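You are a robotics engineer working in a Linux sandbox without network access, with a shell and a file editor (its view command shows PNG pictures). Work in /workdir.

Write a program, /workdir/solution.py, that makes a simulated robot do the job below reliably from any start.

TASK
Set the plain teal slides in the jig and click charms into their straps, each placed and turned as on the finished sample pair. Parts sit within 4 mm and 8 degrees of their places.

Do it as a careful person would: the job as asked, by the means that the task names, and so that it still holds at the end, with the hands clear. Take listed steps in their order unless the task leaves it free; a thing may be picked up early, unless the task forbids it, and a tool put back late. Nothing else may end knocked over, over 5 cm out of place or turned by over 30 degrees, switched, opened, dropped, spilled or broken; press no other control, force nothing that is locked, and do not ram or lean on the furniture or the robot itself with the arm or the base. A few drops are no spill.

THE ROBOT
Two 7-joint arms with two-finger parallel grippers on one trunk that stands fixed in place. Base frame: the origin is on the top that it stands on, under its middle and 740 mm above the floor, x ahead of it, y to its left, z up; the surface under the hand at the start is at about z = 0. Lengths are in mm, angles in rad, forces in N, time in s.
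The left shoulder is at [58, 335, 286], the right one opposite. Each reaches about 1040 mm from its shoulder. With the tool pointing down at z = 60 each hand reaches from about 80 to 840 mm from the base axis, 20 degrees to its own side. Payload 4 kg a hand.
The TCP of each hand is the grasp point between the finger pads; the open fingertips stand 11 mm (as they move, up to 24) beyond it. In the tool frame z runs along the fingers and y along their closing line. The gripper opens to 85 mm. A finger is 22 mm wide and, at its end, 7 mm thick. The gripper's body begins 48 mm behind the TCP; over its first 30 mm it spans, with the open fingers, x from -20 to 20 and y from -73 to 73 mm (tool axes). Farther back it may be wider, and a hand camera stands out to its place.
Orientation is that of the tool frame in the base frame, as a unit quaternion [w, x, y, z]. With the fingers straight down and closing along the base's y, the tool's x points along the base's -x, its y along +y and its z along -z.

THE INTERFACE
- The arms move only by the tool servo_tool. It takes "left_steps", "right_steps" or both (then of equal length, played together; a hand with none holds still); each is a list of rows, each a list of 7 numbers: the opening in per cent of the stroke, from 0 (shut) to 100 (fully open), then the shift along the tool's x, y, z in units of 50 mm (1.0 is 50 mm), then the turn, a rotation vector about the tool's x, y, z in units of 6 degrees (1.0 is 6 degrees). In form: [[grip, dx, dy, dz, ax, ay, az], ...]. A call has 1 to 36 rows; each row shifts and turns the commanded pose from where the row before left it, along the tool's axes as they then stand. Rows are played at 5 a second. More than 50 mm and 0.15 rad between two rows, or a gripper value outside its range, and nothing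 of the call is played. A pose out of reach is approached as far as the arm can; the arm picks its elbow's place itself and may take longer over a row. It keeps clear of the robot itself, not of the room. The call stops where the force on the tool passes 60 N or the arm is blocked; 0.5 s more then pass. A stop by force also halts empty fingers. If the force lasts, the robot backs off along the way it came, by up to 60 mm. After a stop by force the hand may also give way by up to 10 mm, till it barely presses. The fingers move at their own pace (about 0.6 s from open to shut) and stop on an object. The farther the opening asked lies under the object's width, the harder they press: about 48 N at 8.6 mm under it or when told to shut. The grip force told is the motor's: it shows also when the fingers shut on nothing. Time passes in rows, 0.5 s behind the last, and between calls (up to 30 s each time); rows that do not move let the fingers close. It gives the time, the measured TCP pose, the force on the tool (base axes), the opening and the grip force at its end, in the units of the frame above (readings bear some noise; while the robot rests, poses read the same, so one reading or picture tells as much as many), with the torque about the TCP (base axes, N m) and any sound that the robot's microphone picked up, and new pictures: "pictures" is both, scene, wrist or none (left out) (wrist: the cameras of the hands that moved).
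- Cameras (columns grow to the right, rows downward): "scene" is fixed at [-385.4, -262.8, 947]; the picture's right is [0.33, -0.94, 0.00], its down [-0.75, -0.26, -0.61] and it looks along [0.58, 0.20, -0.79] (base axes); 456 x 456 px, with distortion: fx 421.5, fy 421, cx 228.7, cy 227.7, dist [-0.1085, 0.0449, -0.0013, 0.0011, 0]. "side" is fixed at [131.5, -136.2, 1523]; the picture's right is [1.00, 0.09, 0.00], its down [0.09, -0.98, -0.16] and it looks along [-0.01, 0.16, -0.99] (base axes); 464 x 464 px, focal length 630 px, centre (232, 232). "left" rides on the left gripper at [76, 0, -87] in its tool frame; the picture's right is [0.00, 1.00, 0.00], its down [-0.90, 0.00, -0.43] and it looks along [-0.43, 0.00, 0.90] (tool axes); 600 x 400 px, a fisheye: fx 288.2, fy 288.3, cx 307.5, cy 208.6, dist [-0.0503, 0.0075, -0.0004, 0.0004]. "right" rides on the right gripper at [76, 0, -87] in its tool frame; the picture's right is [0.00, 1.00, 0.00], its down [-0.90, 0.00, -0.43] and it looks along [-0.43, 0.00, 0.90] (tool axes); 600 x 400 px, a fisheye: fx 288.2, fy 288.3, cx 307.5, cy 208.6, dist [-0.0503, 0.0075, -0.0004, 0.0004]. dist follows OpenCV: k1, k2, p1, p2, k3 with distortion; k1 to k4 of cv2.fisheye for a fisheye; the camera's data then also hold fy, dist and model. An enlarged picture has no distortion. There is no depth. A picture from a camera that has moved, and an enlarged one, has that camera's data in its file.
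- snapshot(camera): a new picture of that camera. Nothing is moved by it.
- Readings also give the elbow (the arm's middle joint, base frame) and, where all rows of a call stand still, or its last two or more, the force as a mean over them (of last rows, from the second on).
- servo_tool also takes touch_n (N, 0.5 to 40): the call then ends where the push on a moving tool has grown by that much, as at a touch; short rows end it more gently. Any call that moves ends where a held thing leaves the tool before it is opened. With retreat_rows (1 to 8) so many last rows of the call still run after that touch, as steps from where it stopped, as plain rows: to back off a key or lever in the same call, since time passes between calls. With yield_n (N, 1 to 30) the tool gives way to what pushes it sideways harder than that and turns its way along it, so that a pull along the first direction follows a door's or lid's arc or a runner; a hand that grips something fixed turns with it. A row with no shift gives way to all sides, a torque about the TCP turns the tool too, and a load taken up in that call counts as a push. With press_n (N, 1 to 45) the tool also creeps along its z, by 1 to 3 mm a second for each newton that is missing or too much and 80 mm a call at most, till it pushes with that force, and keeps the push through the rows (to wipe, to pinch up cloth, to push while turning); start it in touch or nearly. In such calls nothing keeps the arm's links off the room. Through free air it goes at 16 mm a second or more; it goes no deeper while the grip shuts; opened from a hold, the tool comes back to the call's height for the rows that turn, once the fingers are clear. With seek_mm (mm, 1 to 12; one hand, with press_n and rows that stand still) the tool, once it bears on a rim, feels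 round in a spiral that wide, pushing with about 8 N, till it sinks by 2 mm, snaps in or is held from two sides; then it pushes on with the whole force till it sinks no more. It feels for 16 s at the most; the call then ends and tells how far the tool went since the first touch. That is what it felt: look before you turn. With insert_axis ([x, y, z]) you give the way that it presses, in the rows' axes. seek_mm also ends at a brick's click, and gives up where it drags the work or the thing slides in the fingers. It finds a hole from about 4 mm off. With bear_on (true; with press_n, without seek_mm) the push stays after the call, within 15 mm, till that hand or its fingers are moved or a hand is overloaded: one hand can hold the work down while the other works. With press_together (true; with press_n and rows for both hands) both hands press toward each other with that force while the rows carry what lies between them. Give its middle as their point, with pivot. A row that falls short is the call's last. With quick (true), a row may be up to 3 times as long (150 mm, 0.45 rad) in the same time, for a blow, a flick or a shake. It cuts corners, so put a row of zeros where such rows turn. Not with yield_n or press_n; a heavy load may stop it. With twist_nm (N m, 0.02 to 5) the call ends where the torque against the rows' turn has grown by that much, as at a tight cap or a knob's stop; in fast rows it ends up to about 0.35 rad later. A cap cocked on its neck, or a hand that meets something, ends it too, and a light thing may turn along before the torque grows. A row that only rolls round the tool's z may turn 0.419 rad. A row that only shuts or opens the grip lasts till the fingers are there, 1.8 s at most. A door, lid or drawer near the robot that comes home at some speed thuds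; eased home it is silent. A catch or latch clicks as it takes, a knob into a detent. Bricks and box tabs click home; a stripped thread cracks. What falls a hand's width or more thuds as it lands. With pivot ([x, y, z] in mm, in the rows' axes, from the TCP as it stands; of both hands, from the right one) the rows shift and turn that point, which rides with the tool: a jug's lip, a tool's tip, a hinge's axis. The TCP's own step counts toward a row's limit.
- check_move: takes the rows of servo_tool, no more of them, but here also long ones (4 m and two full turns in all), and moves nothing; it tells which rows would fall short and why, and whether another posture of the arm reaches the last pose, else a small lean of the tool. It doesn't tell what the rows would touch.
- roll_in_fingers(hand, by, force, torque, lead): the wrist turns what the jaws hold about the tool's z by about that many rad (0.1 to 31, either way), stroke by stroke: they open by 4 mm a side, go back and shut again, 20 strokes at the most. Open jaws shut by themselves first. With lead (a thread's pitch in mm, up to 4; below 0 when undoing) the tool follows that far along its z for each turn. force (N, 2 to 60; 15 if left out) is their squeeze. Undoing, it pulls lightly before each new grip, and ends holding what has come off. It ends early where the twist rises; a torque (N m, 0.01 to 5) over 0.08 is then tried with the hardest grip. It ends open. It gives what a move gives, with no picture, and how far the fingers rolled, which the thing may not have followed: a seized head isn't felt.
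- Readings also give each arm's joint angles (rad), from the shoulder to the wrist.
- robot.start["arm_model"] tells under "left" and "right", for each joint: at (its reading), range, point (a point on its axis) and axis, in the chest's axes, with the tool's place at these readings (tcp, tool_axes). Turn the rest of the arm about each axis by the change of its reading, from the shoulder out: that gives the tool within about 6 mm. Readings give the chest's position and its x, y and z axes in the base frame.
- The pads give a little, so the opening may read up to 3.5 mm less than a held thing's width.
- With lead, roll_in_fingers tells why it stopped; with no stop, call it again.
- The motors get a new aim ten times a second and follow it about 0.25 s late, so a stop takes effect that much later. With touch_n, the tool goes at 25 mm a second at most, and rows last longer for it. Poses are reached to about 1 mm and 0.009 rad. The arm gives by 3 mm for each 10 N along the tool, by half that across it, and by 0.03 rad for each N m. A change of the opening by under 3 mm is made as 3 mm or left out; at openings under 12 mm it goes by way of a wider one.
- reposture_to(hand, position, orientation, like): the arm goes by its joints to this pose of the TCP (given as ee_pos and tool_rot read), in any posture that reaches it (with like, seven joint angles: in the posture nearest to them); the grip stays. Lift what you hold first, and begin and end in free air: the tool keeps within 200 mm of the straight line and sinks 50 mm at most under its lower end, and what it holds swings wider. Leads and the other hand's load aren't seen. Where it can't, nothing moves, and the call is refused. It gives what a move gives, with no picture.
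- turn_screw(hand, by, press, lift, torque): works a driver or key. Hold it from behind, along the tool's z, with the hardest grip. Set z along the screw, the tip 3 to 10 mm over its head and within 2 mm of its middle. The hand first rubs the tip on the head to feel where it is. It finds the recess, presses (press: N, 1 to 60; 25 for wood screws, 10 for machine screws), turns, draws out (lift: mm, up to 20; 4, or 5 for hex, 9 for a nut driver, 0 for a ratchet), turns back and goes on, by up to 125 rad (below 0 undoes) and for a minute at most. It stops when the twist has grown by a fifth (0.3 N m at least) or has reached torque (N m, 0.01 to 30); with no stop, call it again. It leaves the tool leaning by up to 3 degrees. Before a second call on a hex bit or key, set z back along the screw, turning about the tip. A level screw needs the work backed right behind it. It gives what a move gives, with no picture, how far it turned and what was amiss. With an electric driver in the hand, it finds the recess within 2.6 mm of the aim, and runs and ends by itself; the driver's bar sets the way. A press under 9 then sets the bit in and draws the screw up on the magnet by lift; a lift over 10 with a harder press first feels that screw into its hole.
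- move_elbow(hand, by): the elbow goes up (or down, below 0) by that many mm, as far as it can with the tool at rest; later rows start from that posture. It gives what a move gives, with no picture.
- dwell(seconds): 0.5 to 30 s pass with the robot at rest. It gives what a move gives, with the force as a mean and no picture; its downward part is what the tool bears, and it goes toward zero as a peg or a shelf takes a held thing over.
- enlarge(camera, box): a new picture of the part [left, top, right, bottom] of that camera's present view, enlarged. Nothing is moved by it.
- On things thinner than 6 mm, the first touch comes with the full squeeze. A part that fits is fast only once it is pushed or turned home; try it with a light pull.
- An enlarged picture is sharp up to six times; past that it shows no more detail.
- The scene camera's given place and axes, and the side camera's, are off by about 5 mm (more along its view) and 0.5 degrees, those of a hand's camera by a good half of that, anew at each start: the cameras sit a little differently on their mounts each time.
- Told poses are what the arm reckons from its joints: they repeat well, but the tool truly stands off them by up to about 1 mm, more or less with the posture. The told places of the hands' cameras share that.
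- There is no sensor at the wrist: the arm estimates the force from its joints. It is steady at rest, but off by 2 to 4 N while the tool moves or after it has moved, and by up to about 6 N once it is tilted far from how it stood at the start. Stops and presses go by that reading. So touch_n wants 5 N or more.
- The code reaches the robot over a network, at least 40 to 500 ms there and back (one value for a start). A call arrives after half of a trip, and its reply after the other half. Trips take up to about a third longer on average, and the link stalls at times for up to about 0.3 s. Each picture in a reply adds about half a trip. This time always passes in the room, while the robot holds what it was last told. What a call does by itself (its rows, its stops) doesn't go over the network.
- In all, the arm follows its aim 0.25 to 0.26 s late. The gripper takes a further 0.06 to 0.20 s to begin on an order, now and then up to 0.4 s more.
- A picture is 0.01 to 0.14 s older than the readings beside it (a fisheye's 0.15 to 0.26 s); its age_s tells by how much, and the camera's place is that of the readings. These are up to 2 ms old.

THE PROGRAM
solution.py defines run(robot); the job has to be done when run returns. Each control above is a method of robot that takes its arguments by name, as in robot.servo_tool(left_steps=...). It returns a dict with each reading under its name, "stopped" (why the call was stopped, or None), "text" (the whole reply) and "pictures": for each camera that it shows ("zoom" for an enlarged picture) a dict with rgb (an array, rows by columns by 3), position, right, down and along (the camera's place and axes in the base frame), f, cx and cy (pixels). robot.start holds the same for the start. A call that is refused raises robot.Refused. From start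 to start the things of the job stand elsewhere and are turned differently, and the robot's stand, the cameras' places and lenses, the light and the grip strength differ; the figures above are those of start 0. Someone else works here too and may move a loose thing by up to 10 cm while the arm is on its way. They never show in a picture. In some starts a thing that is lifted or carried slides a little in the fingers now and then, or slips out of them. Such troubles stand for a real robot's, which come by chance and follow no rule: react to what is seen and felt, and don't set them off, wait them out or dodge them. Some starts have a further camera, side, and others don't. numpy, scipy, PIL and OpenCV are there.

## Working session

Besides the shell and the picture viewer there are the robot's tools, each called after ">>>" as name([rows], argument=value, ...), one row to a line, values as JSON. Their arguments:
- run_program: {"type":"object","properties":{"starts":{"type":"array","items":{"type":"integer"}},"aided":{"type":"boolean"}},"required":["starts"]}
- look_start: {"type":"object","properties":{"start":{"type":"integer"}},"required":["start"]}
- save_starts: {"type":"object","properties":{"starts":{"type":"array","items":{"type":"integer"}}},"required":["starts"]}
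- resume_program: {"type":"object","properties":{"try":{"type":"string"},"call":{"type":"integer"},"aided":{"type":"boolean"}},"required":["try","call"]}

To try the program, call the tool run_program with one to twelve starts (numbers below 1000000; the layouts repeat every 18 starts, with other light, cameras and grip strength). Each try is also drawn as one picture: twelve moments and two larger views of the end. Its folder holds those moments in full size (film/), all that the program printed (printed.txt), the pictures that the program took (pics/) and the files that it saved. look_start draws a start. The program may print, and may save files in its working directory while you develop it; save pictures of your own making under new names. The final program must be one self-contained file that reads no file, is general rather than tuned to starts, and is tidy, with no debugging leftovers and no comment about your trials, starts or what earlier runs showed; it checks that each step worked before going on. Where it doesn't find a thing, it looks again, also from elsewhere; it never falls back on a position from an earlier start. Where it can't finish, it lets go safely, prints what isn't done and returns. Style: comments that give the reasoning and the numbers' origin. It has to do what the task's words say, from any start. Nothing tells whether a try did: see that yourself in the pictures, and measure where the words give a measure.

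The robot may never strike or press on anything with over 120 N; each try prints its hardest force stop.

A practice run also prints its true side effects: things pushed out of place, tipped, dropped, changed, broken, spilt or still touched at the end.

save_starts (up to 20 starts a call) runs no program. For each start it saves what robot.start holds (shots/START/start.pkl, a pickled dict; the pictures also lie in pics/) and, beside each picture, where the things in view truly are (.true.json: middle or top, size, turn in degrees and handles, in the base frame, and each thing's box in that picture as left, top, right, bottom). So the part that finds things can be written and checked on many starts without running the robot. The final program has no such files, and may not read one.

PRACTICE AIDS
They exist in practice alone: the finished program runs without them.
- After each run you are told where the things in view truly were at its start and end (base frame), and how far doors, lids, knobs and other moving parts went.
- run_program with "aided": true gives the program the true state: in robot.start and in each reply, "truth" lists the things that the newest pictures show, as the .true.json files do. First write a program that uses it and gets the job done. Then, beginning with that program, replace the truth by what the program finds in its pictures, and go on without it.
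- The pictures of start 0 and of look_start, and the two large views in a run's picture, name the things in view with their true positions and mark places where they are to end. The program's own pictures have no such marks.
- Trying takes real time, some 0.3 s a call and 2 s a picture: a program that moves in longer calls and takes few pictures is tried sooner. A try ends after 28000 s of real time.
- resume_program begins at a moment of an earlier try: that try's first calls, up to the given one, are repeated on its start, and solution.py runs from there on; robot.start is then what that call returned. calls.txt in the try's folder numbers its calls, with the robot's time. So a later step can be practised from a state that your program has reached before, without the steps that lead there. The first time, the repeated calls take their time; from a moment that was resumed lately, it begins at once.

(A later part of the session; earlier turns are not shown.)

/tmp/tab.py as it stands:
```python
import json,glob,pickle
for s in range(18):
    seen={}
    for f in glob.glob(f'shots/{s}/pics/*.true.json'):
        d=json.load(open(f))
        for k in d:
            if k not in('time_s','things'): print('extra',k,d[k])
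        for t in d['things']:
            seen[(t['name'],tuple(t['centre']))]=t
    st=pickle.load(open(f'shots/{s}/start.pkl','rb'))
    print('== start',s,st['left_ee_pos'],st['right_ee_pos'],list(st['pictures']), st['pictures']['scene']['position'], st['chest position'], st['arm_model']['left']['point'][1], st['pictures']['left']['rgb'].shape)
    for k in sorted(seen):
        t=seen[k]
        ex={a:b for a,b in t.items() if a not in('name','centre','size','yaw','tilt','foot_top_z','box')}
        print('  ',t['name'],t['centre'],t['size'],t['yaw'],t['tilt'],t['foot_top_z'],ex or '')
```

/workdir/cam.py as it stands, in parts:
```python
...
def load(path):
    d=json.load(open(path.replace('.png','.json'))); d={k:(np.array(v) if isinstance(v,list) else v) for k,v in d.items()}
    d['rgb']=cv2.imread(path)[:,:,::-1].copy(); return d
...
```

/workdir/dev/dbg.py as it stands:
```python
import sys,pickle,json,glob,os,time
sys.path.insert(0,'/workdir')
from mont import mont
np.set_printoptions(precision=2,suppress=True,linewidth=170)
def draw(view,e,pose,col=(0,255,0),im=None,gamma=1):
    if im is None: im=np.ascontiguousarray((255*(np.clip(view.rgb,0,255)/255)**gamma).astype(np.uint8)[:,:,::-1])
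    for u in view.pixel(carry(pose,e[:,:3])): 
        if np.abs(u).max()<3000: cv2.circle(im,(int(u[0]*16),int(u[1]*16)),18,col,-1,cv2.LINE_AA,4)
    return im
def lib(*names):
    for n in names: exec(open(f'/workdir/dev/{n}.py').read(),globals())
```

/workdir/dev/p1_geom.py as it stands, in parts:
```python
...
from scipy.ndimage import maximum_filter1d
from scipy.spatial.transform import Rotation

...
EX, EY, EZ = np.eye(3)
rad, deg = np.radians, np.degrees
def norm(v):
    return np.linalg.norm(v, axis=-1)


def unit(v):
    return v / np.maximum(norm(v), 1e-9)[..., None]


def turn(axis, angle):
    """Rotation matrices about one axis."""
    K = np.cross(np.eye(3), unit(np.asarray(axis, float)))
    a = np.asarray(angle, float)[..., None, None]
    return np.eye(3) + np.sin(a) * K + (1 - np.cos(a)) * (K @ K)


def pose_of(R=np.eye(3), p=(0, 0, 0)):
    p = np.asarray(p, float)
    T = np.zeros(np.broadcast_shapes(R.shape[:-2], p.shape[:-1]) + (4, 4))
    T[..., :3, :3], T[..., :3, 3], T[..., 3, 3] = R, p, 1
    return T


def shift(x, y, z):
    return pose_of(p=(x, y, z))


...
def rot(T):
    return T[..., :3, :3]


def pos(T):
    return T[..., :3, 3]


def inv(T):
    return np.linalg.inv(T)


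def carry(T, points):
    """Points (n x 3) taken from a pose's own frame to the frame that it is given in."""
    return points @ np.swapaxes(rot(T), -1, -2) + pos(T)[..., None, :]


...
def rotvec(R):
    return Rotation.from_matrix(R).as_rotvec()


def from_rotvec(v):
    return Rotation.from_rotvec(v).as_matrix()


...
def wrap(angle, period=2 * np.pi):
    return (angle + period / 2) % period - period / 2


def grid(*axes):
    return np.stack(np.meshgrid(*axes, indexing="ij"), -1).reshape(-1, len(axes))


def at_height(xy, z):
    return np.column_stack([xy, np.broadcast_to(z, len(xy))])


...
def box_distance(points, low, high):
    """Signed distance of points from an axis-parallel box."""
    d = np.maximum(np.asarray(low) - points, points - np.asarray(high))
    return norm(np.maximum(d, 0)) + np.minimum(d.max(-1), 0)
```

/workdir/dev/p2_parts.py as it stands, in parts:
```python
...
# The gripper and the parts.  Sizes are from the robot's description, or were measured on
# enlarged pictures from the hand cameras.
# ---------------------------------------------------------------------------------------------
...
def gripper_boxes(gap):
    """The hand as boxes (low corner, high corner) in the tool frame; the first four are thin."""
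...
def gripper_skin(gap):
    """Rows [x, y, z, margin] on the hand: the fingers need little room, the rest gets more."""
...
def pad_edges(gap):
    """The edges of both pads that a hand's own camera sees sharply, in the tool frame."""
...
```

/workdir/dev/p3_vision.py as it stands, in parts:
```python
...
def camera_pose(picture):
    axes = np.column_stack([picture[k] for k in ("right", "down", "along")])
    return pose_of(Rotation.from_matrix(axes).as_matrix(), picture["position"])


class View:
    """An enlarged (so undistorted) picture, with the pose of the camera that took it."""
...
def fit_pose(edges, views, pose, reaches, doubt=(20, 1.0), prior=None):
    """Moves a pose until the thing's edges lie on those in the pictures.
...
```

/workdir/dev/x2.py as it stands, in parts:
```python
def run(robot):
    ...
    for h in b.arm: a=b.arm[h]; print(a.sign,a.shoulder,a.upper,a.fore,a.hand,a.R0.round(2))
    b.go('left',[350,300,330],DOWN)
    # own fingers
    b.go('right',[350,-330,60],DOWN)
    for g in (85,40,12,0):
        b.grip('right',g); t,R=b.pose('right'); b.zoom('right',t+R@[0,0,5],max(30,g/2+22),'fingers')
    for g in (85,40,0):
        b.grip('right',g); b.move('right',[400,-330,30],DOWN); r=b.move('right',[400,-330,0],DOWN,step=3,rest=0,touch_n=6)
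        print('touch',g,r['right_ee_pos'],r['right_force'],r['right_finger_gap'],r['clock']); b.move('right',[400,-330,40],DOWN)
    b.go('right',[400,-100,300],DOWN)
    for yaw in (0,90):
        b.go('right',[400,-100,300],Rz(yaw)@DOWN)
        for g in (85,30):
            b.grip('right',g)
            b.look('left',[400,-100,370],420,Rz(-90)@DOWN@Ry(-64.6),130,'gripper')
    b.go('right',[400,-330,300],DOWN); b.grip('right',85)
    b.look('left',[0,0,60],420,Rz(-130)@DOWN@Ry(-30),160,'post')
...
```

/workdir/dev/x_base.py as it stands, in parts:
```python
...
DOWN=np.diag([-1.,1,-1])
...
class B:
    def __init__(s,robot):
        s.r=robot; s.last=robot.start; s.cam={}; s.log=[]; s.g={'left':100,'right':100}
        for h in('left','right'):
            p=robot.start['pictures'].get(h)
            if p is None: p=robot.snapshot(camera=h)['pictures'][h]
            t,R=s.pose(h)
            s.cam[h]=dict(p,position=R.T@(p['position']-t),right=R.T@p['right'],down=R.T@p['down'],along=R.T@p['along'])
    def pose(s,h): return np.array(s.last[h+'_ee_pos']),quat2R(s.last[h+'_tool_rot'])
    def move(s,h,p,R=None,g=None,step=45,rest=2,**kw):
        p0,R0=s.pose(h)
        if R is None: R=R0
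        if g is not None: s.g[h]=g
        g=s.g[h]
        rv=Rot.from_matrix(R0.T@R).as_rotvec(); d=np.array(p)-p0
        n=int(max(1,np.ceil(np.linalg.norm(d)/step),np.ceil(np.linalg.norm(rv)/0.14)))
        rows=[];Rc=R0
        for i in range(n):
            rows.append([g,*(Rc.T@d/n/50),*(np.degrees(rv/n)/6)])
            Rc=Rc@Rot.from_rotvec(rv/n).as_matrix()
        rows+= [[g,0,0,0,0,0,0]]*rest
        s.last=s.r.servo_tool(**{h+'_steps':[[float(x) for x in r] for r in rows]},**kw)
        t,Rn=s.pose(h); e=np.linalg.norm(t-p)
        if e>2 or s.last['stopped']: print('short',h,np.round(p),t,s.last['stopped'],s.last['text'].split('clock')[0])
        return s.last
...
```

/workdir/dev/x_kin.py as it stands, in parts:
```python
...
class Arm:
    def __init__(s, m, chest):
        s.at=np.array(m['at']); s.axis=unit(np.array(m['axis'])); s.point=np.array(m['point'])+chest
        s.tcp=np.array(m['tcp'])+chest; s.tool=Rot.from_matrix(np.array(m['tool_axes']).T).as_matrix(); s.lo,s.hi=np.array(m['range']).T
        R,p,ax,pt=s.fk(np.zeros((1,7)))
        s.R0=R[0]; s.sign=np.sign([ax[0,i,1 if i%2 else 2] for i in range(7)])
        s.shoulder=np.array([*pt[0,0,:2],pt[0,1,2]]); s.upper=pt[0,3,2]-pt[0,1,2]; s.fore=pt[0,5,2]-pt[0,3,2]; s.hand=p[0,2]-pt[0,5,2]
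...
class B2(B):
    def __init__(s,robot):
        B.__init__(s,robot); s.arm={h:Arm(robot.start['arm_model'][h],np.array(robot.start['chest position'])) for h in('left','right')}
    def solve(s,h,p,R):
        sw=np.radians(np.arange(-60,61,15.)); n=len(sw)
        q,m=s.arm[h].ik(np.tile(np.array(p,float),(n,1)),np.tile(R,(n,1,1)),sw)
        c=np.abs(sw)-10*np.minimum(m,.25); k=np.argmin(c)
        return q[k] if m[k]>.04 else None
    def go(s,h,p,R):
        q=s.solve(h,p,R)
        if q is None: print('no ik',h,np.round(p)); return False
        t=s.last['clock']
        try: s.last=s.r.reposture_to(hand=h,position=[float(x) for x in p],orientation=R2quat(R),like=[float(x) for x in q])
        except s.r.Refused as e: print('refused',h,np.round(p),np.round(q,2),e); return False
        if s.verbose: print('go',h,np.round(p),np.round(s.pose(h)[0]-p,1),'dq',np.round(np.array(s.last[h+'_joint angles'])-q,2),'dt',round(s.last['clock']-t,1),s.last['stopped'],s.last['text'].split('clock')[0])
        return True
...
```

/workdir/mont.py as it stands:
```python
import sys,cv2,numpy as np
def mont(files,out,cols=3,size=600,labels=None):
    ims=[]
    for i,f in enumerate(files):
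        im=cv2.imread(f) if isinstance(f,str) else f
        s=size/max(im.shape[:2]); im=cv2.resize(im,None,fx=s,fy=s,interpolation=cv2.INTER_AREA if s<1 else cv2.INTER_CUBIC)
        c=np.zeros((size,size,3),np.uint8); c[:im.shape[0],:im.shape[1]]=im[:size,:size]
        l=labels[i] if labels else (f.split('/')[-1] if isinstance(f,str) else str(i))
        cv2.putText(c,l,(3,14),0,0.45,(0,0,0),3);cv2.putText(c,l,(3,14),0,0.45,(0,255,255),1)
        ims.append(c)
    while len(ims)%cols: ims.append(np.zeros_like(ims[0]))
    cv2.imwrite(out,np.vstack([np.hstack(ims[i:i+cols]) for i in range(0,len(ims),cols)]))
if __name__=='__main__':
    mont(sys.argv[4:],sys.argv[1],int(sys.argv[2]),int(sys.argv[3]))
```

```bash
cd /workdir && python mont.py /tmp/a.png 2 750 start0/pics/000_scene.png start0/pics/000_side.png start0/pics/000_left.png start0/pics/000_right.png && python /tmp/tab.py | cut -c1-150 | grep -v -i -E "massage|knob" | head -80
```

```text
== start 0 [423.9, 178.1, 311.7] [498.0, -313.2, 304.6] ['scene', 'right', 'left', 'side'] [-385.4 -262.8  947. ] [0.2, 0.1, 285.8] [58.4, 335.1, 0.0]
   cloud charm [415.0, -186.0, 15.0] [23.0, 15.0, 17.0] -150.0 0 [6.0, 23.0] 
   finished left-foot sample [575.0, 98.0, 38.0] [85.0, 214.0, 69.0] -90.0 0 [3.0, 72.0] 
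   fish charm [163.0, -286.0, 7.0] [23.0, 14.0, 17.0] -37.0 90 [0.0, 14.0] 
   fish charm [190.0, -90.0, 7.0] [23.0, 14.0, 17.0] -72.0 90 [-1.0, 15.0] 
   flower charm [351.0, -90.0, 9.0] [21.0, 23.0, 17.0] -42.0 0 [0.0, 17.0] 
   flower charm [457.0, -95.0, 9.0] [21.0, 23.0, 17.0] 46.0 0 [0.0, 17.0] 
   heart charm [155.0, -52.0, 11.0] [23.0, 21.0, 17.0] -153.0 90 [0.0, 21.0] 
   heart charm [291.0, -288.0, 8.0] [23.0, 21.0, 17.0] -41.0 45 [-6.0, 21.0] 
   leaf charm [365.0, -135.0, 15.0] [14.0, 23.0, 17.0] -75.0 0 [6.0, 23.0] 
   plain teal left-foot slide [387.0, 458.0, 30.0] [85.0, 214.0, 60.0] 146.0 0 [0.0, 60.0] 
   plain teal right-foot slide [234.0, 222.0, 30.0] [85.0, 214.0, 60.0] -100.0 0 [0.0, 60.0] 
   sample sign [584.0, -175.0, 46.0] [160.0, 83.0, 92.0] -90.0 0 [0.0, 92.0] 
   sandal strap [485.0, -520.0, 35.0] [79.0, 52.0, 69.0] -95.0 0 [0.0, 69.0] 
   star charm [66.0, -211.0, 9.0] [24.0, 22.0, 17.0] -134.0 0 [0.0, 17.0] 
   star charm [247.0, -239.0, 9.0] [24.0, 22.0, 17.0] -37.0 0 [0.0, 17.0] 
== start 1 [509.1, 554.2, 238.2] [375.3, 21.7, 256.8] ['scene', 'right', 'left', 'side'] [ 354.6 -429.6  838.3] [-0.1, -0.0, 285.6] [59.3, 335.3, 0.0]
   charm rack [315.0, 40.0, 7.0] [110.0, 256.0, 14.0] -90.0 0 [0.0, 14.0] 
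   cloud charm [415.0, 14.0, 15.0] [23.0, 15.0, 17.0] -150.0 0 [6.0, 23.0] 
   finished left-foot sample [575.0, 298.0, 38.0] [85.0, 214.0, 69.0] -90.0 0 [3.0, 72.0] 
   finished right-foot sample [575.0, 192.0, 38.0] [85.0, 214.0, 69.0] -90.0 0 [3.0, 72.0] 
   fish charm [334.0, -59.0, 7.0] [23.0, 14.0, 17.0] -150.0 90 [-1.0, 15.0] 
   fish charm [503.0, 38.0, 7.0] [23.0, 14.0, 17.0] -136.0 90 [0.0, 14.0] 
   flower charm [24.0, 83.0, 9.0] [21.0, 23.0, 17.0] 157.0 0 [0.0, 17.0] 
   flower charm [230.0, 115.0, 8.0] [21.0, 23.0, 17.0] 127.0 42 [-6.0, 21.0] 
   heart charm [50.0, 192.0, 8.0] [23.0, 21.0, 17.0] -43.0 45 [-6.0, 21.0] 
   heart charm [157.0, 311.0, 8.0] [23.0, 21.0, 17.0] 8.0 45 [-6.0, 21.0] 
   leaf charm [365.0, 65.0, 15.0] [14.0, 23.0, 17.0] -75.0 0 [6.0, 23.0] 
   plain teal left-foot slide [450.0, 600.0, 30.0] [85.0, 214.0, 60.0] -92.0 0 [0.0, 60.0] 
   plain teal right-foot slide [312.0, 437.0, 30.0] [85.0, 214.0, 60.0] 74.0 0 [0.0, 60.0] 
   sample sign [584.0, 25.0, 46.0] [160.0, 83.0, 92.0] -90.0 0 [0.0, 92.0] 
   star charm [145.0, -2.0, 9.0] [24.0, 22.0, 17.0] 122.0 0 [0.0, 17.0] 
   star charm [375.0, -111.0, 9.0] [24.0, 22.0, 17.0] 142.0 0 [0.0, 17.0] 
== start 2 [381.2, 483.4, 307.1] [375.4, 19.5, 291.3] ['scene', 'right', 'left', 'side'] [ 388.9 -457.5  825.1] [0.0, 0.2, 286.0] [59.1, 335.3, 0.0] (
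   charm rack [315.0, -60.0, 7.0] [110.0, 256.0, 14.0] -90.0 0 [0.0, 14.0] 
   cloud charm [415.0, -86.0, 15.0] [23.0, 15.0, 17.0] -150.0 0 [6.0, 23.0] 
   finished left-foot sample [575.0, 198.0, 38.0] [85.0, 214.0, 69.0] -90.0 0 [3.0, 72.0] 
   finished right-foot sample [575.0, 92.0, 38.0] [85.0, 214.0, 69.0] -90.0 0 [3.0, 72.0] 
   fish charm [359.0, -149.0, 7.0] [23.0, 14.0, 17.0] 145.0 90 [-1.0, 15.0] 
   fish charm [378.0, 7.0, 11.0] [23.0, 14.0, 17.0] -12.0 137 [0.0, 22.0] 
   flower charm [84.0, -42.0, 9.0] [21.0, 23.0, 17.0] -9.0 0 [0.0, 17.0] 
   flower charm [429.0, 8.0, 9.0] [21.0, 23.0, 17.0] 124.0 0 [0.0, 17.0] 
   heart charm [189.0, -139.0, 11.0] [23.0, 21.0, 17.0] 3.0 90 [0.0, 21.0] 
   heart charm [269.0, 15.0, 9.0] [23.0, 21.0, 17.0] -1.0 3 [0.0, 18.0] 
   leaf charm [365.0, -35.0, 15.0] [14.0, 23.0, 17.0] -75.0 0 [6.0, 23.0] 
   plain teal left-foot slide [217.0, 525.0, 30.0] [85.0, 214.0, 60.0] -46.0 0 [0.0, 60.0] 
   plain teal right-foot slide [259.0, 328.0, 30.0] [85.0, 214.0, 60.0] -107.0 0 [0.0, 60.0] 
   sample sign [584.0, -75.0, 46.0] [160.0, 83.0, 92.0] -90.0 0 [0.0, 92.0] 
   star charm [151.0, 130.0, 9.0] [24.0, 22.0, 17.0] 128.0 0 [0.0, 17.0] 
   star charm [339.0, -211.0, 9.0] [24.0, 22.0, 17.0] -50.0 0 [0.0, 17.0] 
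== start 3 [430.6, 160.9, 253.2] [464.1, -282.7, 308.0] ['scene', 'right', 'left', 'side'] [  389.2 -1202.   1233.3] [-0.2, 0.0, 285.9] [59.6, 335.4, 
   cloud charm [415.0, -186.0, 15.0] [23.0, 15.0, 17.0] -150.0 0 [6.0, 23.0] 
   finished left-foot sample [575.0, 98.0, 38.0] [85.0, 214.0, 69.0] -90.0 0 [3.0, 72.0] 
   finished right-foot sample [575.0, -8.0, 38.0] [85.0, 214.0, 69.0] -90.0 0 [3.0, 72.0] 
   fish charm [87.0, -207.0, 7.0] [23.0, 14.0, 17.0] 126.0 90 [-1.0, 15.0] 
   fish charm [268.0, -88.0, 7.0] [23.0, 14.0, 17.0] 31.0 90 [0.0, 14.0] 
   flower charm [243.0, -253.0, 9.0] [21.0, 23.0, 17.0] -118.0 0 [0.0, 17.0] 
   flower charm [462.0, -244.0, 9.0] [21.0, 23.0, 17.0] 136.0 0 [0.0, 17.0] 
   heart charm [141.0, 4.0, 8.0] [23.0, 21.0, 17.0] -39.0 45 [-6.0, 21.0] 
   heart charm [475.0, -121.0, 11.0] [23.0, 21.0, 17.0] 50.0 90 [0.0, 21.0] 
   leaf charm [365.0, -135.0, 15.0] [14.0, 23.0, 17.0] -75.0 0 [6.0, 23.0] 
   plain teal left-foot slide [345.0, 476.0, 30.0] [85.0, 214.0, 60.0] -168.0 0 [0.0, 60.0] 
   plain teal right-foot slide [325.0, 211.0, 30.0] [85.0, 214.0, 60.0] 82.0 0 [0.0, 60.0] 
   sample sign [584.0, -175.0, 46.0] [160.0, 83.0, 92.0] -90.0 0 [0.0, 92.0] 
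   sandal strap [485.0, -520.0, 35.0] [79.0, 52.0, 69.0] -95.0 0 [0.0, 69.0] 
   star charm [139.0, -255.0, 9.0] [24.0, 22.0, 17.0] 39.0 0 [0.0, 17.0] 
   star charm [412.0, -92.0, 10.0] [24.0, 22.0, 17.0] -1.0 90 [-4.0, 25.0] 
== start 4 [472.5, 268.3, 292.6] [436.6, -144.8, 329.9] ['scene', 'right', 'left', 'side'] [ 485.2 -598.6  723.9] [0.0, -0.1, 285.9] [57.2, 334.6, 0.0
   charm rack [315.0, -160.0, 7.0] [110.0, 256.0, 14.0] -90.0 0 [0.0, 14.0] 
   cloud charm [415.0, -186.0, 15.0] [23.0, 15.0, 17.0] -150.0 0 [6.0, 23.0] 
   finished left-foot sample [575.0, 98.0, 38.0] [85.0, 214.0, 69.0] -90.0 0 [3.0, 72.0] 
   finished right-foot sample [575.0, -8.0, 38.0] [85.0, 214.0, 69.0] -90.0 0 [3.0, 72.0] 
   fish charm [395.0, -290.0, 7.0] [23.0, 14.0, 17.0] 178.0 90 [0.0, 14.0] 
   fish charm [444.0, -31.0, 7.0] [23.0, 14.0, 17.0] 164.0 90 [0.0, 14.0] 
   flower charm [333.0, -300.0, 9.0] [21.0, 23.0, 17.0] -40.0 0 [0.0, 17.0] 
   flower charm [512.0, -118.0, 9.0] [21.0, 23.0, 17.0] -178.0 0 [0.0, 17.0] 
   heart charm [183.0, 204.0, 11.0] [23.0, 21.0, 17.0] 80.0 90 [0.0, 21.0] 
   heart charm [479.0, -201.0, 8.0] [23.0, 21.0, 17.0] 158.0 45 [-6.0, 21.0] 
   leaf charm [365.0, -135.0, 15.0] [14.0, 23.0, 17.0] -75.0 0 [6.0, 23.0] 
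   plain teal left-foot slide [460.0, 411.0, 30.0] [85.0, 214.0, 60.0] -121.0 0 [0.0, 60.0] 
```

View /tmp/a.png

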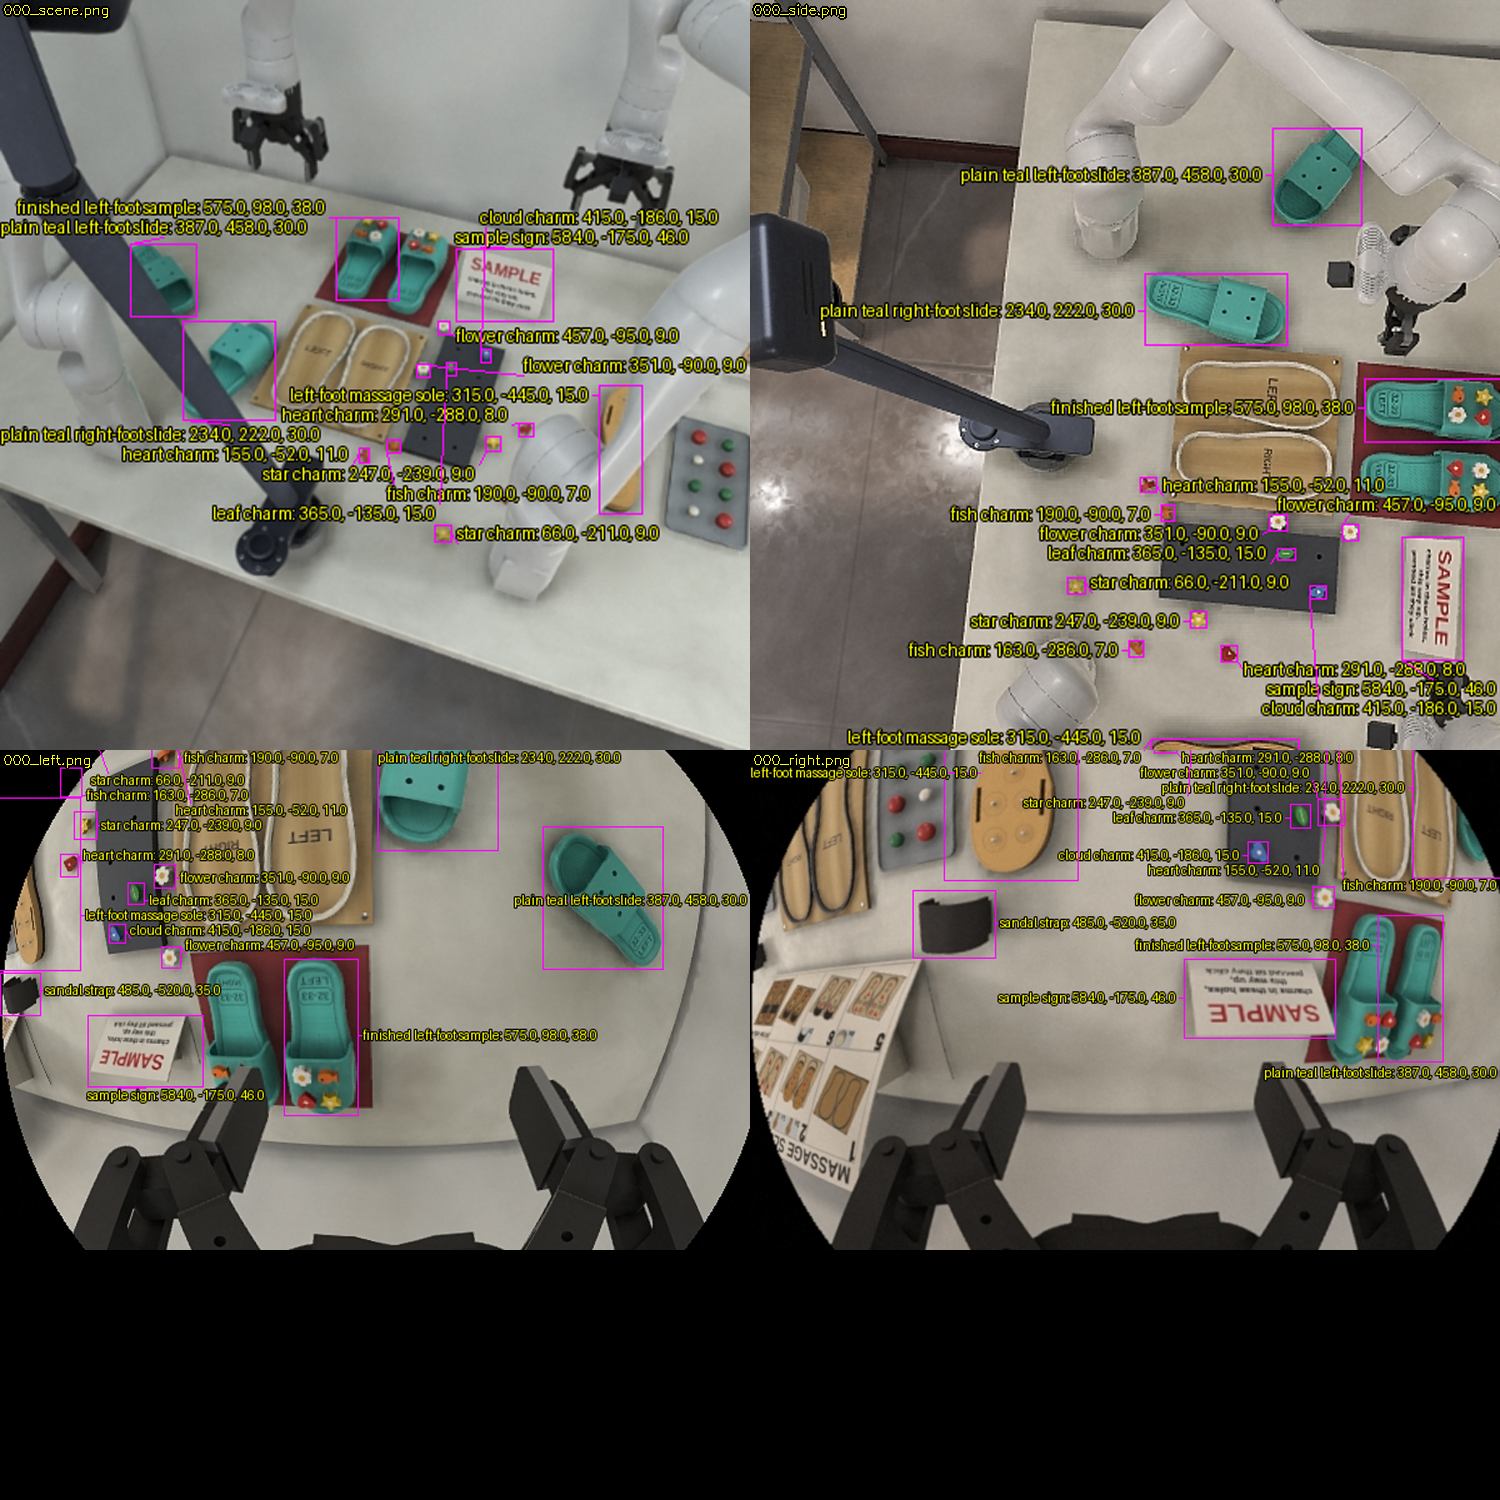

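```bash
cd /workdir && cat > dev/p4_motion.py <<'EOF'

# ---------------------------------------------------------------------------------------------
# The room and the arms.  The robot keeps clear of itself but not of the room, and it falls short
# without a word at a joint's limit, so every move is first tried on a model.
# ---------------------------------------------------------------------------------------------

class Trouble(Exception):
    """A step did not work."""


class Solid:
    """Something to keep clear of: a box in its own frame, unless distance is overridden."""

    def __init__(self, pose, low, high):
        self.pose, self.low, self.high = pose, np.array(low, float), np.array(high, float)

    def distance(self, points):
        return box_distance(points, self.low, self.high)

    def distance_to(self, points):
        """Distance of base-frame points; the box will do for those that are far off."""
        local = (points - pos(self.pose)) @ rot(self.pose)
        d = np.maximum(self.low - local, local - self.high).max(-1)
        near = d < 60
        d[near] = self.distance(local[near])
        return d


class Rod(Solid):
    """An upright or leaning cylinder between two points."""

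    def __init__(self, start, end, radius):
        axis = np.subtract(end, start, dtype=float)
        lean = turn(np.cross(EZ, axis) + 1e-6 * EX, np.arccos(unit(axis)[2]))
        super().__init__(pose_of(lean, start), (-radius, -radius, 0), (radius, radius, norm(axis)))

    def distance(self, points):
        radial = np.column_stack([norm(points[:, :2]), np.zeros(len(points)), points[:, 2]])
        return box_distance(radial, self.low, self.high)


class Room:
    """All that stands on the table, whose top is at z = 0."""

    def __init__(self):
        self.solids = [Rod((0, 0, 0), (0, 0, 48), 56), Rod((0, 0, 0), (0, 0, 105), 42),    # post,
                       Solid(np.eye(4), (-115, -32, 70), (78, 32, 107)),                   # bracket
                       Rod((-6, 0, 100), (-144, 0, 731), 34)]                              # and mast
        self.solids += [Rod((59, y, 0), (59, y, 200), 52) for y in (335, -335)]            # arm feet

    def clearance(self, balls, without=()):
        """The least room round each set of balls; a ball is [x, y, z, radius]."""
        points = balls[..., :3].reshape(-1, 3)
        d = points[:, 2]
        for solid in self.solids:
            if solid not in without:
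                d = np.minimum(d, solid.distance_to(points))
        return (d.reshape(balls.shape[:-1]) - balls[..., 3]).min(-1)


def carry_balls(T, balls):
    points = carry(T, balls[:, :3])
    return np.concatenate([points, np.broadcast_to(balls[:, 3:], points.shape[:-1] + (1,))], -1)


def euler_zyz(M):
    return (np.arctan2(M[:, 1, 2], M[:, 0, 2]), np.arccos(np.clip(M[:, 2, 2], -1, 1)),
            np.arctan2(M[:, 2, 1], -M[:, 2, 0]))


class Arm:
    """Kinematics of a ball-hinge-ball arm that points straight up when all joints read zero."""

    def __init__(self, model, chest):
        self.at = np.array(model["at"])
        self.low, self.high = np.transpose(model["range"])
        self.axis = unit(np.array(model["axis"]) @ rot(chest).T)
        self.point = carry(chest, np.array(model["point"]))
        axes = Rotation.from_matrix(np.transpose(model["tool_axes"])).as_matrix()
        self.tool = chest @ pose_of(axes, model["tcp"])
        tool, axis, point = (x[0] for x in self.forward(np.zeros((1, 7))))
        self.upright, self.sign = rot(tool), np.sign(axis[range(7), [2, 1, 2, 1, 2, 1, 2]])
        self.shoulder = np.r_[point[0, :2], point[1, 2]]
        self.upper, self.fore, self.wrist = np.diff([*point[1::2, 2], tool[2, 3]])

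    def forward(self, q):
        """For rows of joint angles: the tool's pose, the joints' axes and points on these."""
        R, t, axes, points = np.tile(np.eye(3), (len(q), 1, 1)), 0, [], []
        for i in range(7):
            axes.append(R @ self.axis[i])
            points.append(R @ self.point[i] + t)
            R = R @ turn(self.axis[i], q[:, i] - self.at[i])
            t = points[-1] - R @ self.point[i]
        return pose_of(R, t) @ self.tool, np.stack(axes, 1), np.stack(points, 1)

    def settle(self, q, goals, steps):
        """Goes to the goals by the least joint motion, as the robot does between two rows.

        Also returns how far (rad) the joints then are from their limits; -1 if out of reach.
        """
        for _ in range(steps):
            tool, axes, points = self.forward(q)
            error = np.hstack([(pos(goals) - pos(tool)) / 300, rotvec(rot(goals) @ rot(inv(tool)))])
            J = np.concatenate([np.cross(axes, pos(tool)[:, None] - points) / 300, axes], 2)
            damped = np.swapaxes(J, 1, 2) @ J + 1e-4 * np.eye(6)
            q = q + (J @ np.linalg.solve(damped, error[..., None]))[..., 0]
        return q, np.where(np.abs(error).max(1) < 3e-3, self.slack(q), -1)

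    def slack(self, q):
        # Near the elbow's stretch the arm is weak and inexact, so that counts as a limit too.
        return np.minimum(np.minimum(q - self.low, self.high - q).min(1), np.abs(q[:, 3]) - 0.3)

    def posture(self, goals, swivel):
        """Joint angles with the elbow swung by swivel from its highest place, and their slack."""
        span = pos(goals) - goals[:, :3, 2] * self.wrist - self.shoulder
        d, u = norm(span), unit(span)
        up = unit(EZ - u * u[:, 2:])
        swivel = np.reshape(swivel, (-1, 1))
        out = up * np.cos(swivel) + np.cross(u, up) * np.sin(swivel)
        a, b = self.upper, self.fore
        rise = np.arccos(np.clip((a * a + d * d - b * b) / (2 * a * d), -1, 0.999))[:, None]
        bend = np.arccos(np.clip((d * d - a * a - b * b) / (2 * a * b), -1, 0.999))
        z, y = u * np.cos(rise) + out * np.sin(rise), np.cross(out, u)
        upper = np.stack([np.cross(y, z), y, z], 2)
        wrist = np.swapaxes(upper @ turn(EY, bend), 1, 2) @ rot(goals) @ self.upright.T
        q = np.column_stack([*euler_zyz(upper), bend, *euler_zyz(wrist)]) * self.sign
        for i in (0, 4):    # each ball joint has two solutions: take the less twisted one
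            twisted = np.abs(q[:, 2 if i == 0 else 4]) > np.pi / 2
            q[twisted, i:i + 3] = q[twisted, i:i + 3] * (1, -1, 1) + (np.pi, 0, np.pi)
        q, slack = self.settle(q, goals, 5)
        return wrap(q), np.where(slack == -1, -1, self.slack(wrap(q)))

    def follow(self, q, path):
        """The postures that the arm will take along a path, or None if it can't keep to it."""
        postures = [q]
        for goal in path:
            q, slack = self.settle(postures[-1][None], goal[None], 4)
            if slack[0] < min(0.04, self.slack(postures[0][None])[0] - 0.005):
                return None
            postures.append(q[0])
        return np.array(postures[1:])

    def joints(self, q):
        """Where the shoulder, elbow, wrist and flange are."""
        tool, axes, _ = self.forward(q)
        elbow = self.shoulder + axes[:, 2] * self.sign[2] * self.upper
        wrist, flange = (pos(tool) - tool[:, :3, 2] * back for back in (self.wrist, 190))
        return np.stack([np.broadcast_to(self.shoulder, elbow.shape), elbow, wrist, flange], 1)

    def links(self, q):
        """Balls that cover the arm down to its flange; the links are about 100 mm thick."""
        joints = self.joints(q)
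        s = np.linspace(0, 1, 8)[:, None, None, None]
        centres = np.swapaxes(joints[:, :-1] * (1 - s) + joints[:, 1:] * s, 0, 1)
        radii = np.broadcast_to(np.array([[68], [62], [52]]), centres.shape[:-1] + (1,))
        return np.concatenate([centres, radii], -1).reshape(len(q), -1, 4)


def straight(start, goal, step=45.0, twist=0.13):
    """Poses along a straight line, one per row; rows may take 50 mm and 0.15 rad at the most."""
    way, swing = pos(goal) - pos(start), rotvec(rot(goal) @ rot(start).T)
    n = max(1, int(np.ceil(max(norm(way) / step, norm(swing) / twist))))
    s = np.arange(1, n + 1)[:, None] / n
    return pose_of(from_rotvec(s * swing) @ rot(start), pos(start) + s * way)


def spaced(poses, step, twist):
    """A curved path cut into even rows."""
    swing = norm(rotvec(rot(poses[1:]) @ rot(inv(poses[:-1]))))
    run = np.r_[0, np.cumsum(np.maximum(norm(np.diff(pos(poses), axis=0)) / step, swing / twist) + 1e-6)]
    s = np.linspace(0, run[-1], int(np.ceil(run[-1])) + 1)[1:]
    places = np.column_stack([np.interp(s, run, c) for c in pos(poses).T])
    return pose_of(Slerp(run, Rotation.from_matrix(rot(poses)))(s).as_matrix(), places)


class Link:
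    """The robot, and its newest readings."""

    def __init__(self, robot):
        self.robot, self.state = robot, dict(robot.start)

    def call(self, control, **arguments):
        try:
            reply = getattr(self.robot, control)(**arguments)
        except self.robot.Refused as refusal:
            raise Trouble(f"{control} was refused: {refusal}") from None
        self.state.update(reply)
        return reply


class Hand(Solid):
    """One arm with its gripper and camera."""

    SWIVELS = rad([0, 30, -30, 60, -60])

    def __init__(self, link, room, name):
        self.link, self.room, self.name = link, room, name
        start = link.state
        chest = pose_of(Rotation.from_matrix(np.transpose(start["chest axes"])).as_matrix(),
                        start["chest position"])
        self.arm = Arm(start["arm_model"][name], chest)
        self.side = np.sign(self.arm.shoulder[1])
        self.low, self.high = np.full(3, -1200), np.full(3, 1200)
        self.opening = STROKE
        self.load, self.grasp = None, None      # what it holds, and that thing's pose in the tool
        self.lens = link.call("snapshot", camera=name)["pictures"][name]
        self.mount = inv(self.pose) @ camera_pose(self.lens)
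        self.mount_error = np.eye(4)
        room.solids.append(self)

    def read(self, what):
        return np.array(self.link.state[f"{self.name}_{what}"], float)

    @property
    def pose(self):
        return pose_of(Rotation.from_quat(np.roll(self.read("tool_rot"), -1)).as_matrix(),
                       self.read("ee_pos"))

    @property
    def q(self):
        return self.read("joint angles")

    @property
    def gap(self):
        return float(self.read("finger_gap"))

    def distance(self, points):
        d = np.min([box_distance(points, *box) for box in gripper_boxes(self.gap)], 0)
        for *centre, radius in carry_balls(inv(self.pose), self.arm.links(self.q[None])[0]):
            d = np.minimum(d, norm(points - centre) - radius)
        return np.minimum(d, Rod((0, 0, -190), (0, 0, -102), 40).distance_to(points))

    # ---- trying a move on the model

    def clearance(self, poses, gap=None, without=()):
        """Room round the hand and its load at each of these poses."""
        balls = gripper_skin(round(self.gap if gap is None else gap))
        if self.load and self.load not in without:
            balls = np.vstack([balls, at_height(carry(self.grasp, self.load.skin), 0)])
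        return self.room.clearance(carry_balls(poses, balls), (self, self.load, *without))

    def arm_clearance(self, postures):
        return self.room.clearance(self.arm.links(postures), (self, self.load))

    def postures(self, goals, slack=0.12):
        """For each goal a posture that reaches it clear of the room, and how far its elbow is
        swung aside (infinite where there is none)."""
        q, swung = np.zeros((len(goals), 7)), np.full(len(goals), np.inf)
        for swivel in self.SWIVELS:
            wanted = np.flatnonzero(np.isinf(swung))
            if len(wanted):
                found, free = self.arm.posture(goals[wanted], swivel)
                good = (free > slack) & (self.arm_clearance(found) > 10)
                q[wanted[good]], swung[wanted[good]] = found[good], abs(swivel)
        return q, swung

    def can_follow(self, path):
        postures = self.arm.follow(self.q, path)
        least = min(0, self.arm_clearance(self.q[None])[0] - 1)
        return postures is not None and self.arm_clearance(postures).min() > least

    def route(self, goal, posture):
        """A free path to a pose, as low as may be, or None.

        The tool turns as it would if the joints went evenly to the given posture, so that none
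        of them is asked to pass its limit.
        """
        start, s = self.pose, np.linspace(0, 1, 21)[:, None]
        swing = self.arm.forward(self.q + s * (posture - self.q))[0]
        swing[0], swing[-1] = start, goal
        margin = min(12, self.clearance(np.array([start, goal])).min() - 1)
        for floor in (0, 60, 90, 130, 180, 260, 340):
            for places in (pos(start) + s * (pos(goal) - pos(start)), pos(swing)):
                lifted = pose_of(rot(swing), np.maximum(places, (-np.inf, -np.inf, floor)))
                poses = np.concatenate([[start], lifted, [goal]])
                path = spaced(poses, 40, 0.125)
                if self.clearance(spaced(poses, 20, 0.1)).min() > margin and self.can_follow(path):
                    return path
        return None

    # ---- moving

    def play(self, path, rest=0, **options):
        """Takes the tool through poses, one per row, and returns the last reply."""
        poses = np.concatenate([[self.pose], path])
        steps = inv(poses[:-1]) @ poses[1:]
        rows = np.hstack([pos(steps) / 50, deg(rotvec(rot(steps))) / 6])
        rows = np.insert(np.vstack([rows, np.zeros((rest, 6))]), 0, 100 * self.opening / STROKE, 1)
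        for first in range(0, len(rows), 36):
            steps = {f"{self.name}_steps": rows[first:first + 36].tolist()}
            reply = self.link.call("servo_tool", **steps, **options)
            if reply["stopped"]:
                break
        return reply

    def error(self, goal):
        """How far off a pose the tool is, in mm; a turn counts as at 50 mm from its axis."""
        off = inv(goal) @ self.pose
        return max(norm(pos(off)), 50 * norm(rotvec(rot(off))))

    def go_straight(self, goal, step=20.0, within=0.4, **options):
        """A short move through free air, corrected until the readings agree with it."""
        for _ in range(3):
            reply = self.play(straight(self.pose, goal, step), rest=1, **options)
            if reply["stopped"]:
                raise Trouble(f"the {self.name} hand met something: {reply['stopped']}")
            if self.error(goal) < within:
                return
        if self.error(goal) > within + 1.5:
            raise Trouble(f"the {self.name} hand fell short")

    def set_opening(self, opening):
        self.opening = float(np.clip(opening, 0, STROKE))
        return self.play(self.pose[None], rest=3)

    def raise_elbow(self):
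        """Turning the tool makes the elbow drift aside; this brings it back on top."""
        top = self.arm.posture(self.pose[None], 0)[0]
        drop = np.diff(self.arm.joints(np.vstack([self.q, top]))[:, 1, 2])[0]
        if drop > 12:
            self.link.call("move_elbow", hand=self.name, by=float(drop))

    def reposture(self, goal, posture):
        turned = np.roll(Rotation.from_matrix(rot(goal)).as_quat(), 1)
        self.link.call("reposture_to", hand=self.name, position=pos(goal).tolist(),
                       orientation=turned.tolist(), like=posture.tolist())

    def travel(self, goal):
        """Goes to a pose in free air."""
        (posture,), (swung,) = self.postures(goal[None], 0.05)
        if np.isinf(swung):
            raise Trouble(f"the {self.name} hand can't reach a pose")
        path = self.route(goal, posture)
        if path is None:
            self.raise_elbow()
            path = self.route(goal, posture)
        if path is None:
            raise Trouble(f"the {self.name} hand finds no way")
        if self.play(path, rest=1)["stopped"] or self.error(goal) > 6:
            raise Trouble(f"the {self.name} hand did not get there")
        if swung == 0:
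            self.raise_elbow()

    # ---- seeing

    def enlarge(self, point, radius):
        """An enlarged picture of a ball that is given in the tool frame."""
        local = carry(inv(self.mount), point[None])[0]
        angle = np.arctan2(norm(local[:2]), local[2])
        bent = angle * np.polyval([*self.lens["dist"][::-1], 1], angle ** 2)
        centre = unit(local[:2]) * bent * self.lens["f"] + (self.lens["cx"], self.lens["cy"])
        half = max(8, self.lens["f"] * np.arctan(radius / norm(local)))
        size = np.array(self.lens["rgb"].shape[1::-1])
        box = np.r_[np.clip(centre - half, 0, size - 16), np.clip(centre + half, 16, size)]
        return self.link.call("enlarge", camera=self.name,
                              box=[int(x) for x in box])["pictures"]["zoom"]

    def look(self, point, radius):
        picture = self.enlarge(carry(inv(self.pose), point[None])[0], radius)
        return View(picture, camera_pose(picture) @ self.mount_error)

    def calibrate(self):
        """Finds where the camera really sits, from how it sees its own pads."""
        self.set_opening(40)
        picture = self.enlarge(np.array([5, 0, 5.0]), 42)
        told = inv(self.pose) @ camera_pose(picture)
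        view, edges = View(picture, told), pad_edges(self.gap)
        fits = [fit_pose(lambda *_: edges, [view], shift(*guess), (2, 1.5, 1, 0.6, 0.4), (5, 0.008),
                         np.eye(4)) for guess in grid((-3, 0, 3), (-3, 0, 3), (0,))]
        seen, share = max(fits, key=lambda fit: fit[1])
        self.mount_error = inv(told) @ inv(seen) @ told
        return share
EOF
sed -i 's/from scipy.spatial.transform import Rotation/from scipy.spatial.transform import Rotation, Slerp/' dev/p1_geom.py
cat > dev/d_log.py <<'EOF'

# ---- dev only
import pickle, time
np.set_printoptions(precision=2, suppress=True, linewidth=170)
class Spy:
    def __init__(s, robot):
        s.r, s.start, s.Refused, s.log, s.t0 = robot, robot.start, robot.Refused, [], time.time()
    def __getattr__(s, name):
        def f(**k):
            r = getattr(s.r, name)(**k)
            s.log.append((name, k, r)); return r
        return f
    def save(s):
        pickle.dump(dict(start=s.start, log=s.log), open('log.pkl', 'wb'))
def head(r): return r['text'].split('clock')[0].strip()[:300]
EOF
cat > /tmp/t.py <<'EOF'
exec(open('/workdir/dev/p1_geom.py').read()); exec(open('/workdir/dev/dbg.py').read()); lib('p2_parts','p3_vision','p4_motion')
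class Fake:
    class Refused(Exception): pass
    def __init__(s,n): s.start=pickle.load(open(f'/workdir/shots/{n}/start.pkl','rb'))
    def snapshot(s,camera): return dict(pictures=s.start['pictures'])
for n in (0,1,5):
    link=Link(Fake(n)); room=Room(); L,R=[Hand(link,room,h) for h in('left','right')]
    for h in (L,R):
        print(h.q, h.arm.joints(h.q[None])[0,1], h.read('elbow'), pos(h.arm.forward(h.q[None])[0][0])-pos(h.pose), h.arm_clearance(h.q[None]))
    h=L
    for yaw in range(-180,180,45):
        g=pose_of(turn(EZ,rad(yaw))@DOWN,(300,100,60)); t=time.time()
        q,sw=h.postures(g[None]); p=h.route(g,q[0]) if np.isfinite(sw[0]) else None
        print(yaw,q[0],sw,None if p is None else (len(p),h.arm.follow(h.q,p)[-1]),round(time.time()-t,2))
# calibration test on logged data
log=pickle.load(open('/workdir/runs/005_start0/log.pkl','rb'))
p=log[1]; T=pose_of(p['R'],p['t']); told=inv(T)@camera_pose(p); view=View(p,told); e=pad_edges(p['gap']); print(p['gap'],p['f'])
for guess in grid((-3,0,3),(-3,0,3),(0,)):
    s,sh=fit_pose(lambda *_: e,[view],shift(*guess),(2,1.5,1,.6,.4),(5,.008),np.eye(4)); print(pos(s),deg(rotvec(rot(s))),sh)
EOF
python /tmp/t.py
```

```text
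[-0.29  0.34 -0.94  1.58  0.28  1.37  2.46] [196.05 371.09 682.  ] [188.9 377.  684. ] [-0.12  0.65 -0.11] [17.8]
[-0.67  0.57 -1.19  1.46  0.52  1.46  2.62] [ 238.06 -469.36  640.76] [ 227.9 -474.   643.8] [ 0.09 -0.22  0.2 ] [17.8]
-180 [ 0.76  0.5  -0.    2.21  0.    0.43 -0.76] [0.] (26, array([ 0.74,  0.5 , -0.02,  2.21,  0.03,  0.43, -0.79])) 0.63
-135 [ 0.76  0.5  -0.    2.21  0.    0.43 -1.55] [0.] (32, array([ 0.84,  0.5 ,  0.1 ,  2.22, -0.11,  0.43, -1.43])) 0.76
-90 [ 0.76  0.5  -0.    2.21  0.    0.43 -2.33] [0.] (38, array([ 0.93,  0.5 ,  0.22,  2.22, -0.25,  0.44, -2.08])) 0.89
-45 [ 1.41  0.65  0.91  2.24 -0.87  0.67 -2.21] [0.52] (45, array([ 1.11,  0.53,  0.47,  2.23, -0.5 ,  0.49, -2.6 ])) 1.08
0 [ 0.76  0.5  -0.    2.21  0.    0.43  2.38] [0.] (8, array([ 0.33,  0.59, -0.59,  2.2 ,  0.65,  0.53,  1.73])) 0.25
45 [ 0.76  0.5  -0.    2.21  0.    0.43  1.59] [0.] (8, array([ 0.44,  0.55, -0.43,  2.2 ,  0.49,  0.48,  1.1 ])) 0.23
90 [ 0.76  0.5  -0.    2.21  0.    0.43  0.81] [0.] (13, array([ 0.54,  0.52, -0.29,  2.2 ,  0.33,  0.45,  0.48])) 0.3
135 [ 0.76  0.5  -0.    2.21  0.    0.43  0.02] [0.] (19, array([ 0.65,  0.51, -0.15,  2.21,  0.18,  0.44, -0.15])) 0.44
[-0.14  0.54  0.54  1.42 -0.28  1.26 -2.44] [274.63 359.31 646.26] [277.1 366.  645.1] [-0.1  -0.43 -0.41] [17.6]
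[ 0.83  0.43 -0.01  1.47  0.    1.24  2.3 ] [ 178.47 -201.36  668.24] [ 183.1 -205.   668.1] [-0.09 -0.08 -0.14] [17.6]
-180 [0. 0. 0. 0. 0. 0. 0.] [inf] None 0.09
-135 [0. 0. 0. 0. 0. 0. 0.] [inf] None 0.06
-90 [0. 0. 0. 0. 0. 0. 0.] [inf] None 0.09
-45 [0. 0. 0. 0. 0. 0. 0.] [inf] None 0.08
0 [0. 0. 0. 0. 0. 0. 0.] [inf] None 0.08
45 [0. 0. 0. 0. 0. 0. 0.] [inf] None 0.08
90 [0. 0. 0. 0. 0. 0. 0.] [inf] None 0.08
135 [0. 0. 0. 0. 0. 0. 0.] [inf] None 0.08
[ 0.68  0.5  -0.32  1.39  0.16  1.28  2.13] [215.95 203.61 655.68] [218.1 209.  657. ] [ 0.15 -0.33  0.16] [17.8]
[ 0.78  0.46  1.48  1.76 -0.47  1.36 -2.34] [ 193.59 -197.84  662.28] [ 205.  -202.1  660. ] [-0.22  0.04 -0.33] [17.8]
-180 [ 0.76  0.5  -0.    2.21  0.    0.43 -0.76] [0.] (26, array([ 1.05,  0.52,  0.39,  2.22, -0.42,  0.47, -0.33])) 0.62
-135 [ 0.76  0.5  -0.    2.21  0.    0.43 -1.55] [0.] (32, array([ 1.17,  0.54,  0.55,  2.23, -0.58,  0.51, -0.95])) 0.67
-90 [ 0.76  0.5  -0.    2.21  0.    0.43 -2.33] [0.] (38, array([ 1.29,  0.58,  0.73,  2.23, -0.73,  0.58, -1.58])) 0.84
-45 [ 1.41  0.65  0.91  2.24 -0.87  0.67 -2.21] [0.52] (45, array([ 1.43,  0.67,  0.96,  2.24, -0.9 ,  0.7 , -2.18])) 0.96
0 [ 0.76  0.5  -0.    2.21  0.    0.43  2.38] [0.] (7, array([ 0.59,  0.52, -0.23,  2.21,  0.26,  0.44,  2.12])) 0.23
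45 [ 0.76  0.5  -0.    2.21  0.    0.43  1.6 ] [0.] (7, array([ 0.7 ,  0.5 , -0.08,  2.21,  0.09,  0.43,  1.5 ])) 0.21
90 [ 0.76  0.5  -0.    2.21  0.    0.43  0.81] [0.] (13, array([ 0.82,  0.5 ,  0.08,  2.22, -0.09,  0.43,  0.9 ])) 0.31
135 [ 0.76  0.5  -0.    2.21  0.    0.43  0.02] [0.] (19, array([ 0.93,  0.5 ,  0.23,  2.22, -0.26,  0.44,  0.29])) 0.44
39.8 717.7
[-0.05 -2.7  -4.56] [-0.03 -0.02  0.12] 0.3937007874015748
[-2.64  1.68  1.13] [ 0.08  0.05 -0.45] 0.4881889763779528
[-0.14  2.36 -1.31] [0.11 0.06 0.13] 0.8503937007874016
[-0.05 -2.7   2.78] [-0.01 -0.05  0.13] 0.4566929133858268
[1.11 0.36 1.16] [-0.04 -0.43  0.05] 0.2677165354330709
[-0.13  2.35  2.9 ] [0.11 0.06 0.14] 1.0
[-0.05 -2.7   2.78] [-0.01 -0.05  0.12] 0.452755905511811
[ 6.78  0.02 -5.74] [ 0.09  0.12 -1.64] 0.5984251968503937
[-0.13  2.35  2.89] [0.11 0.06 0.14] 1.0
```

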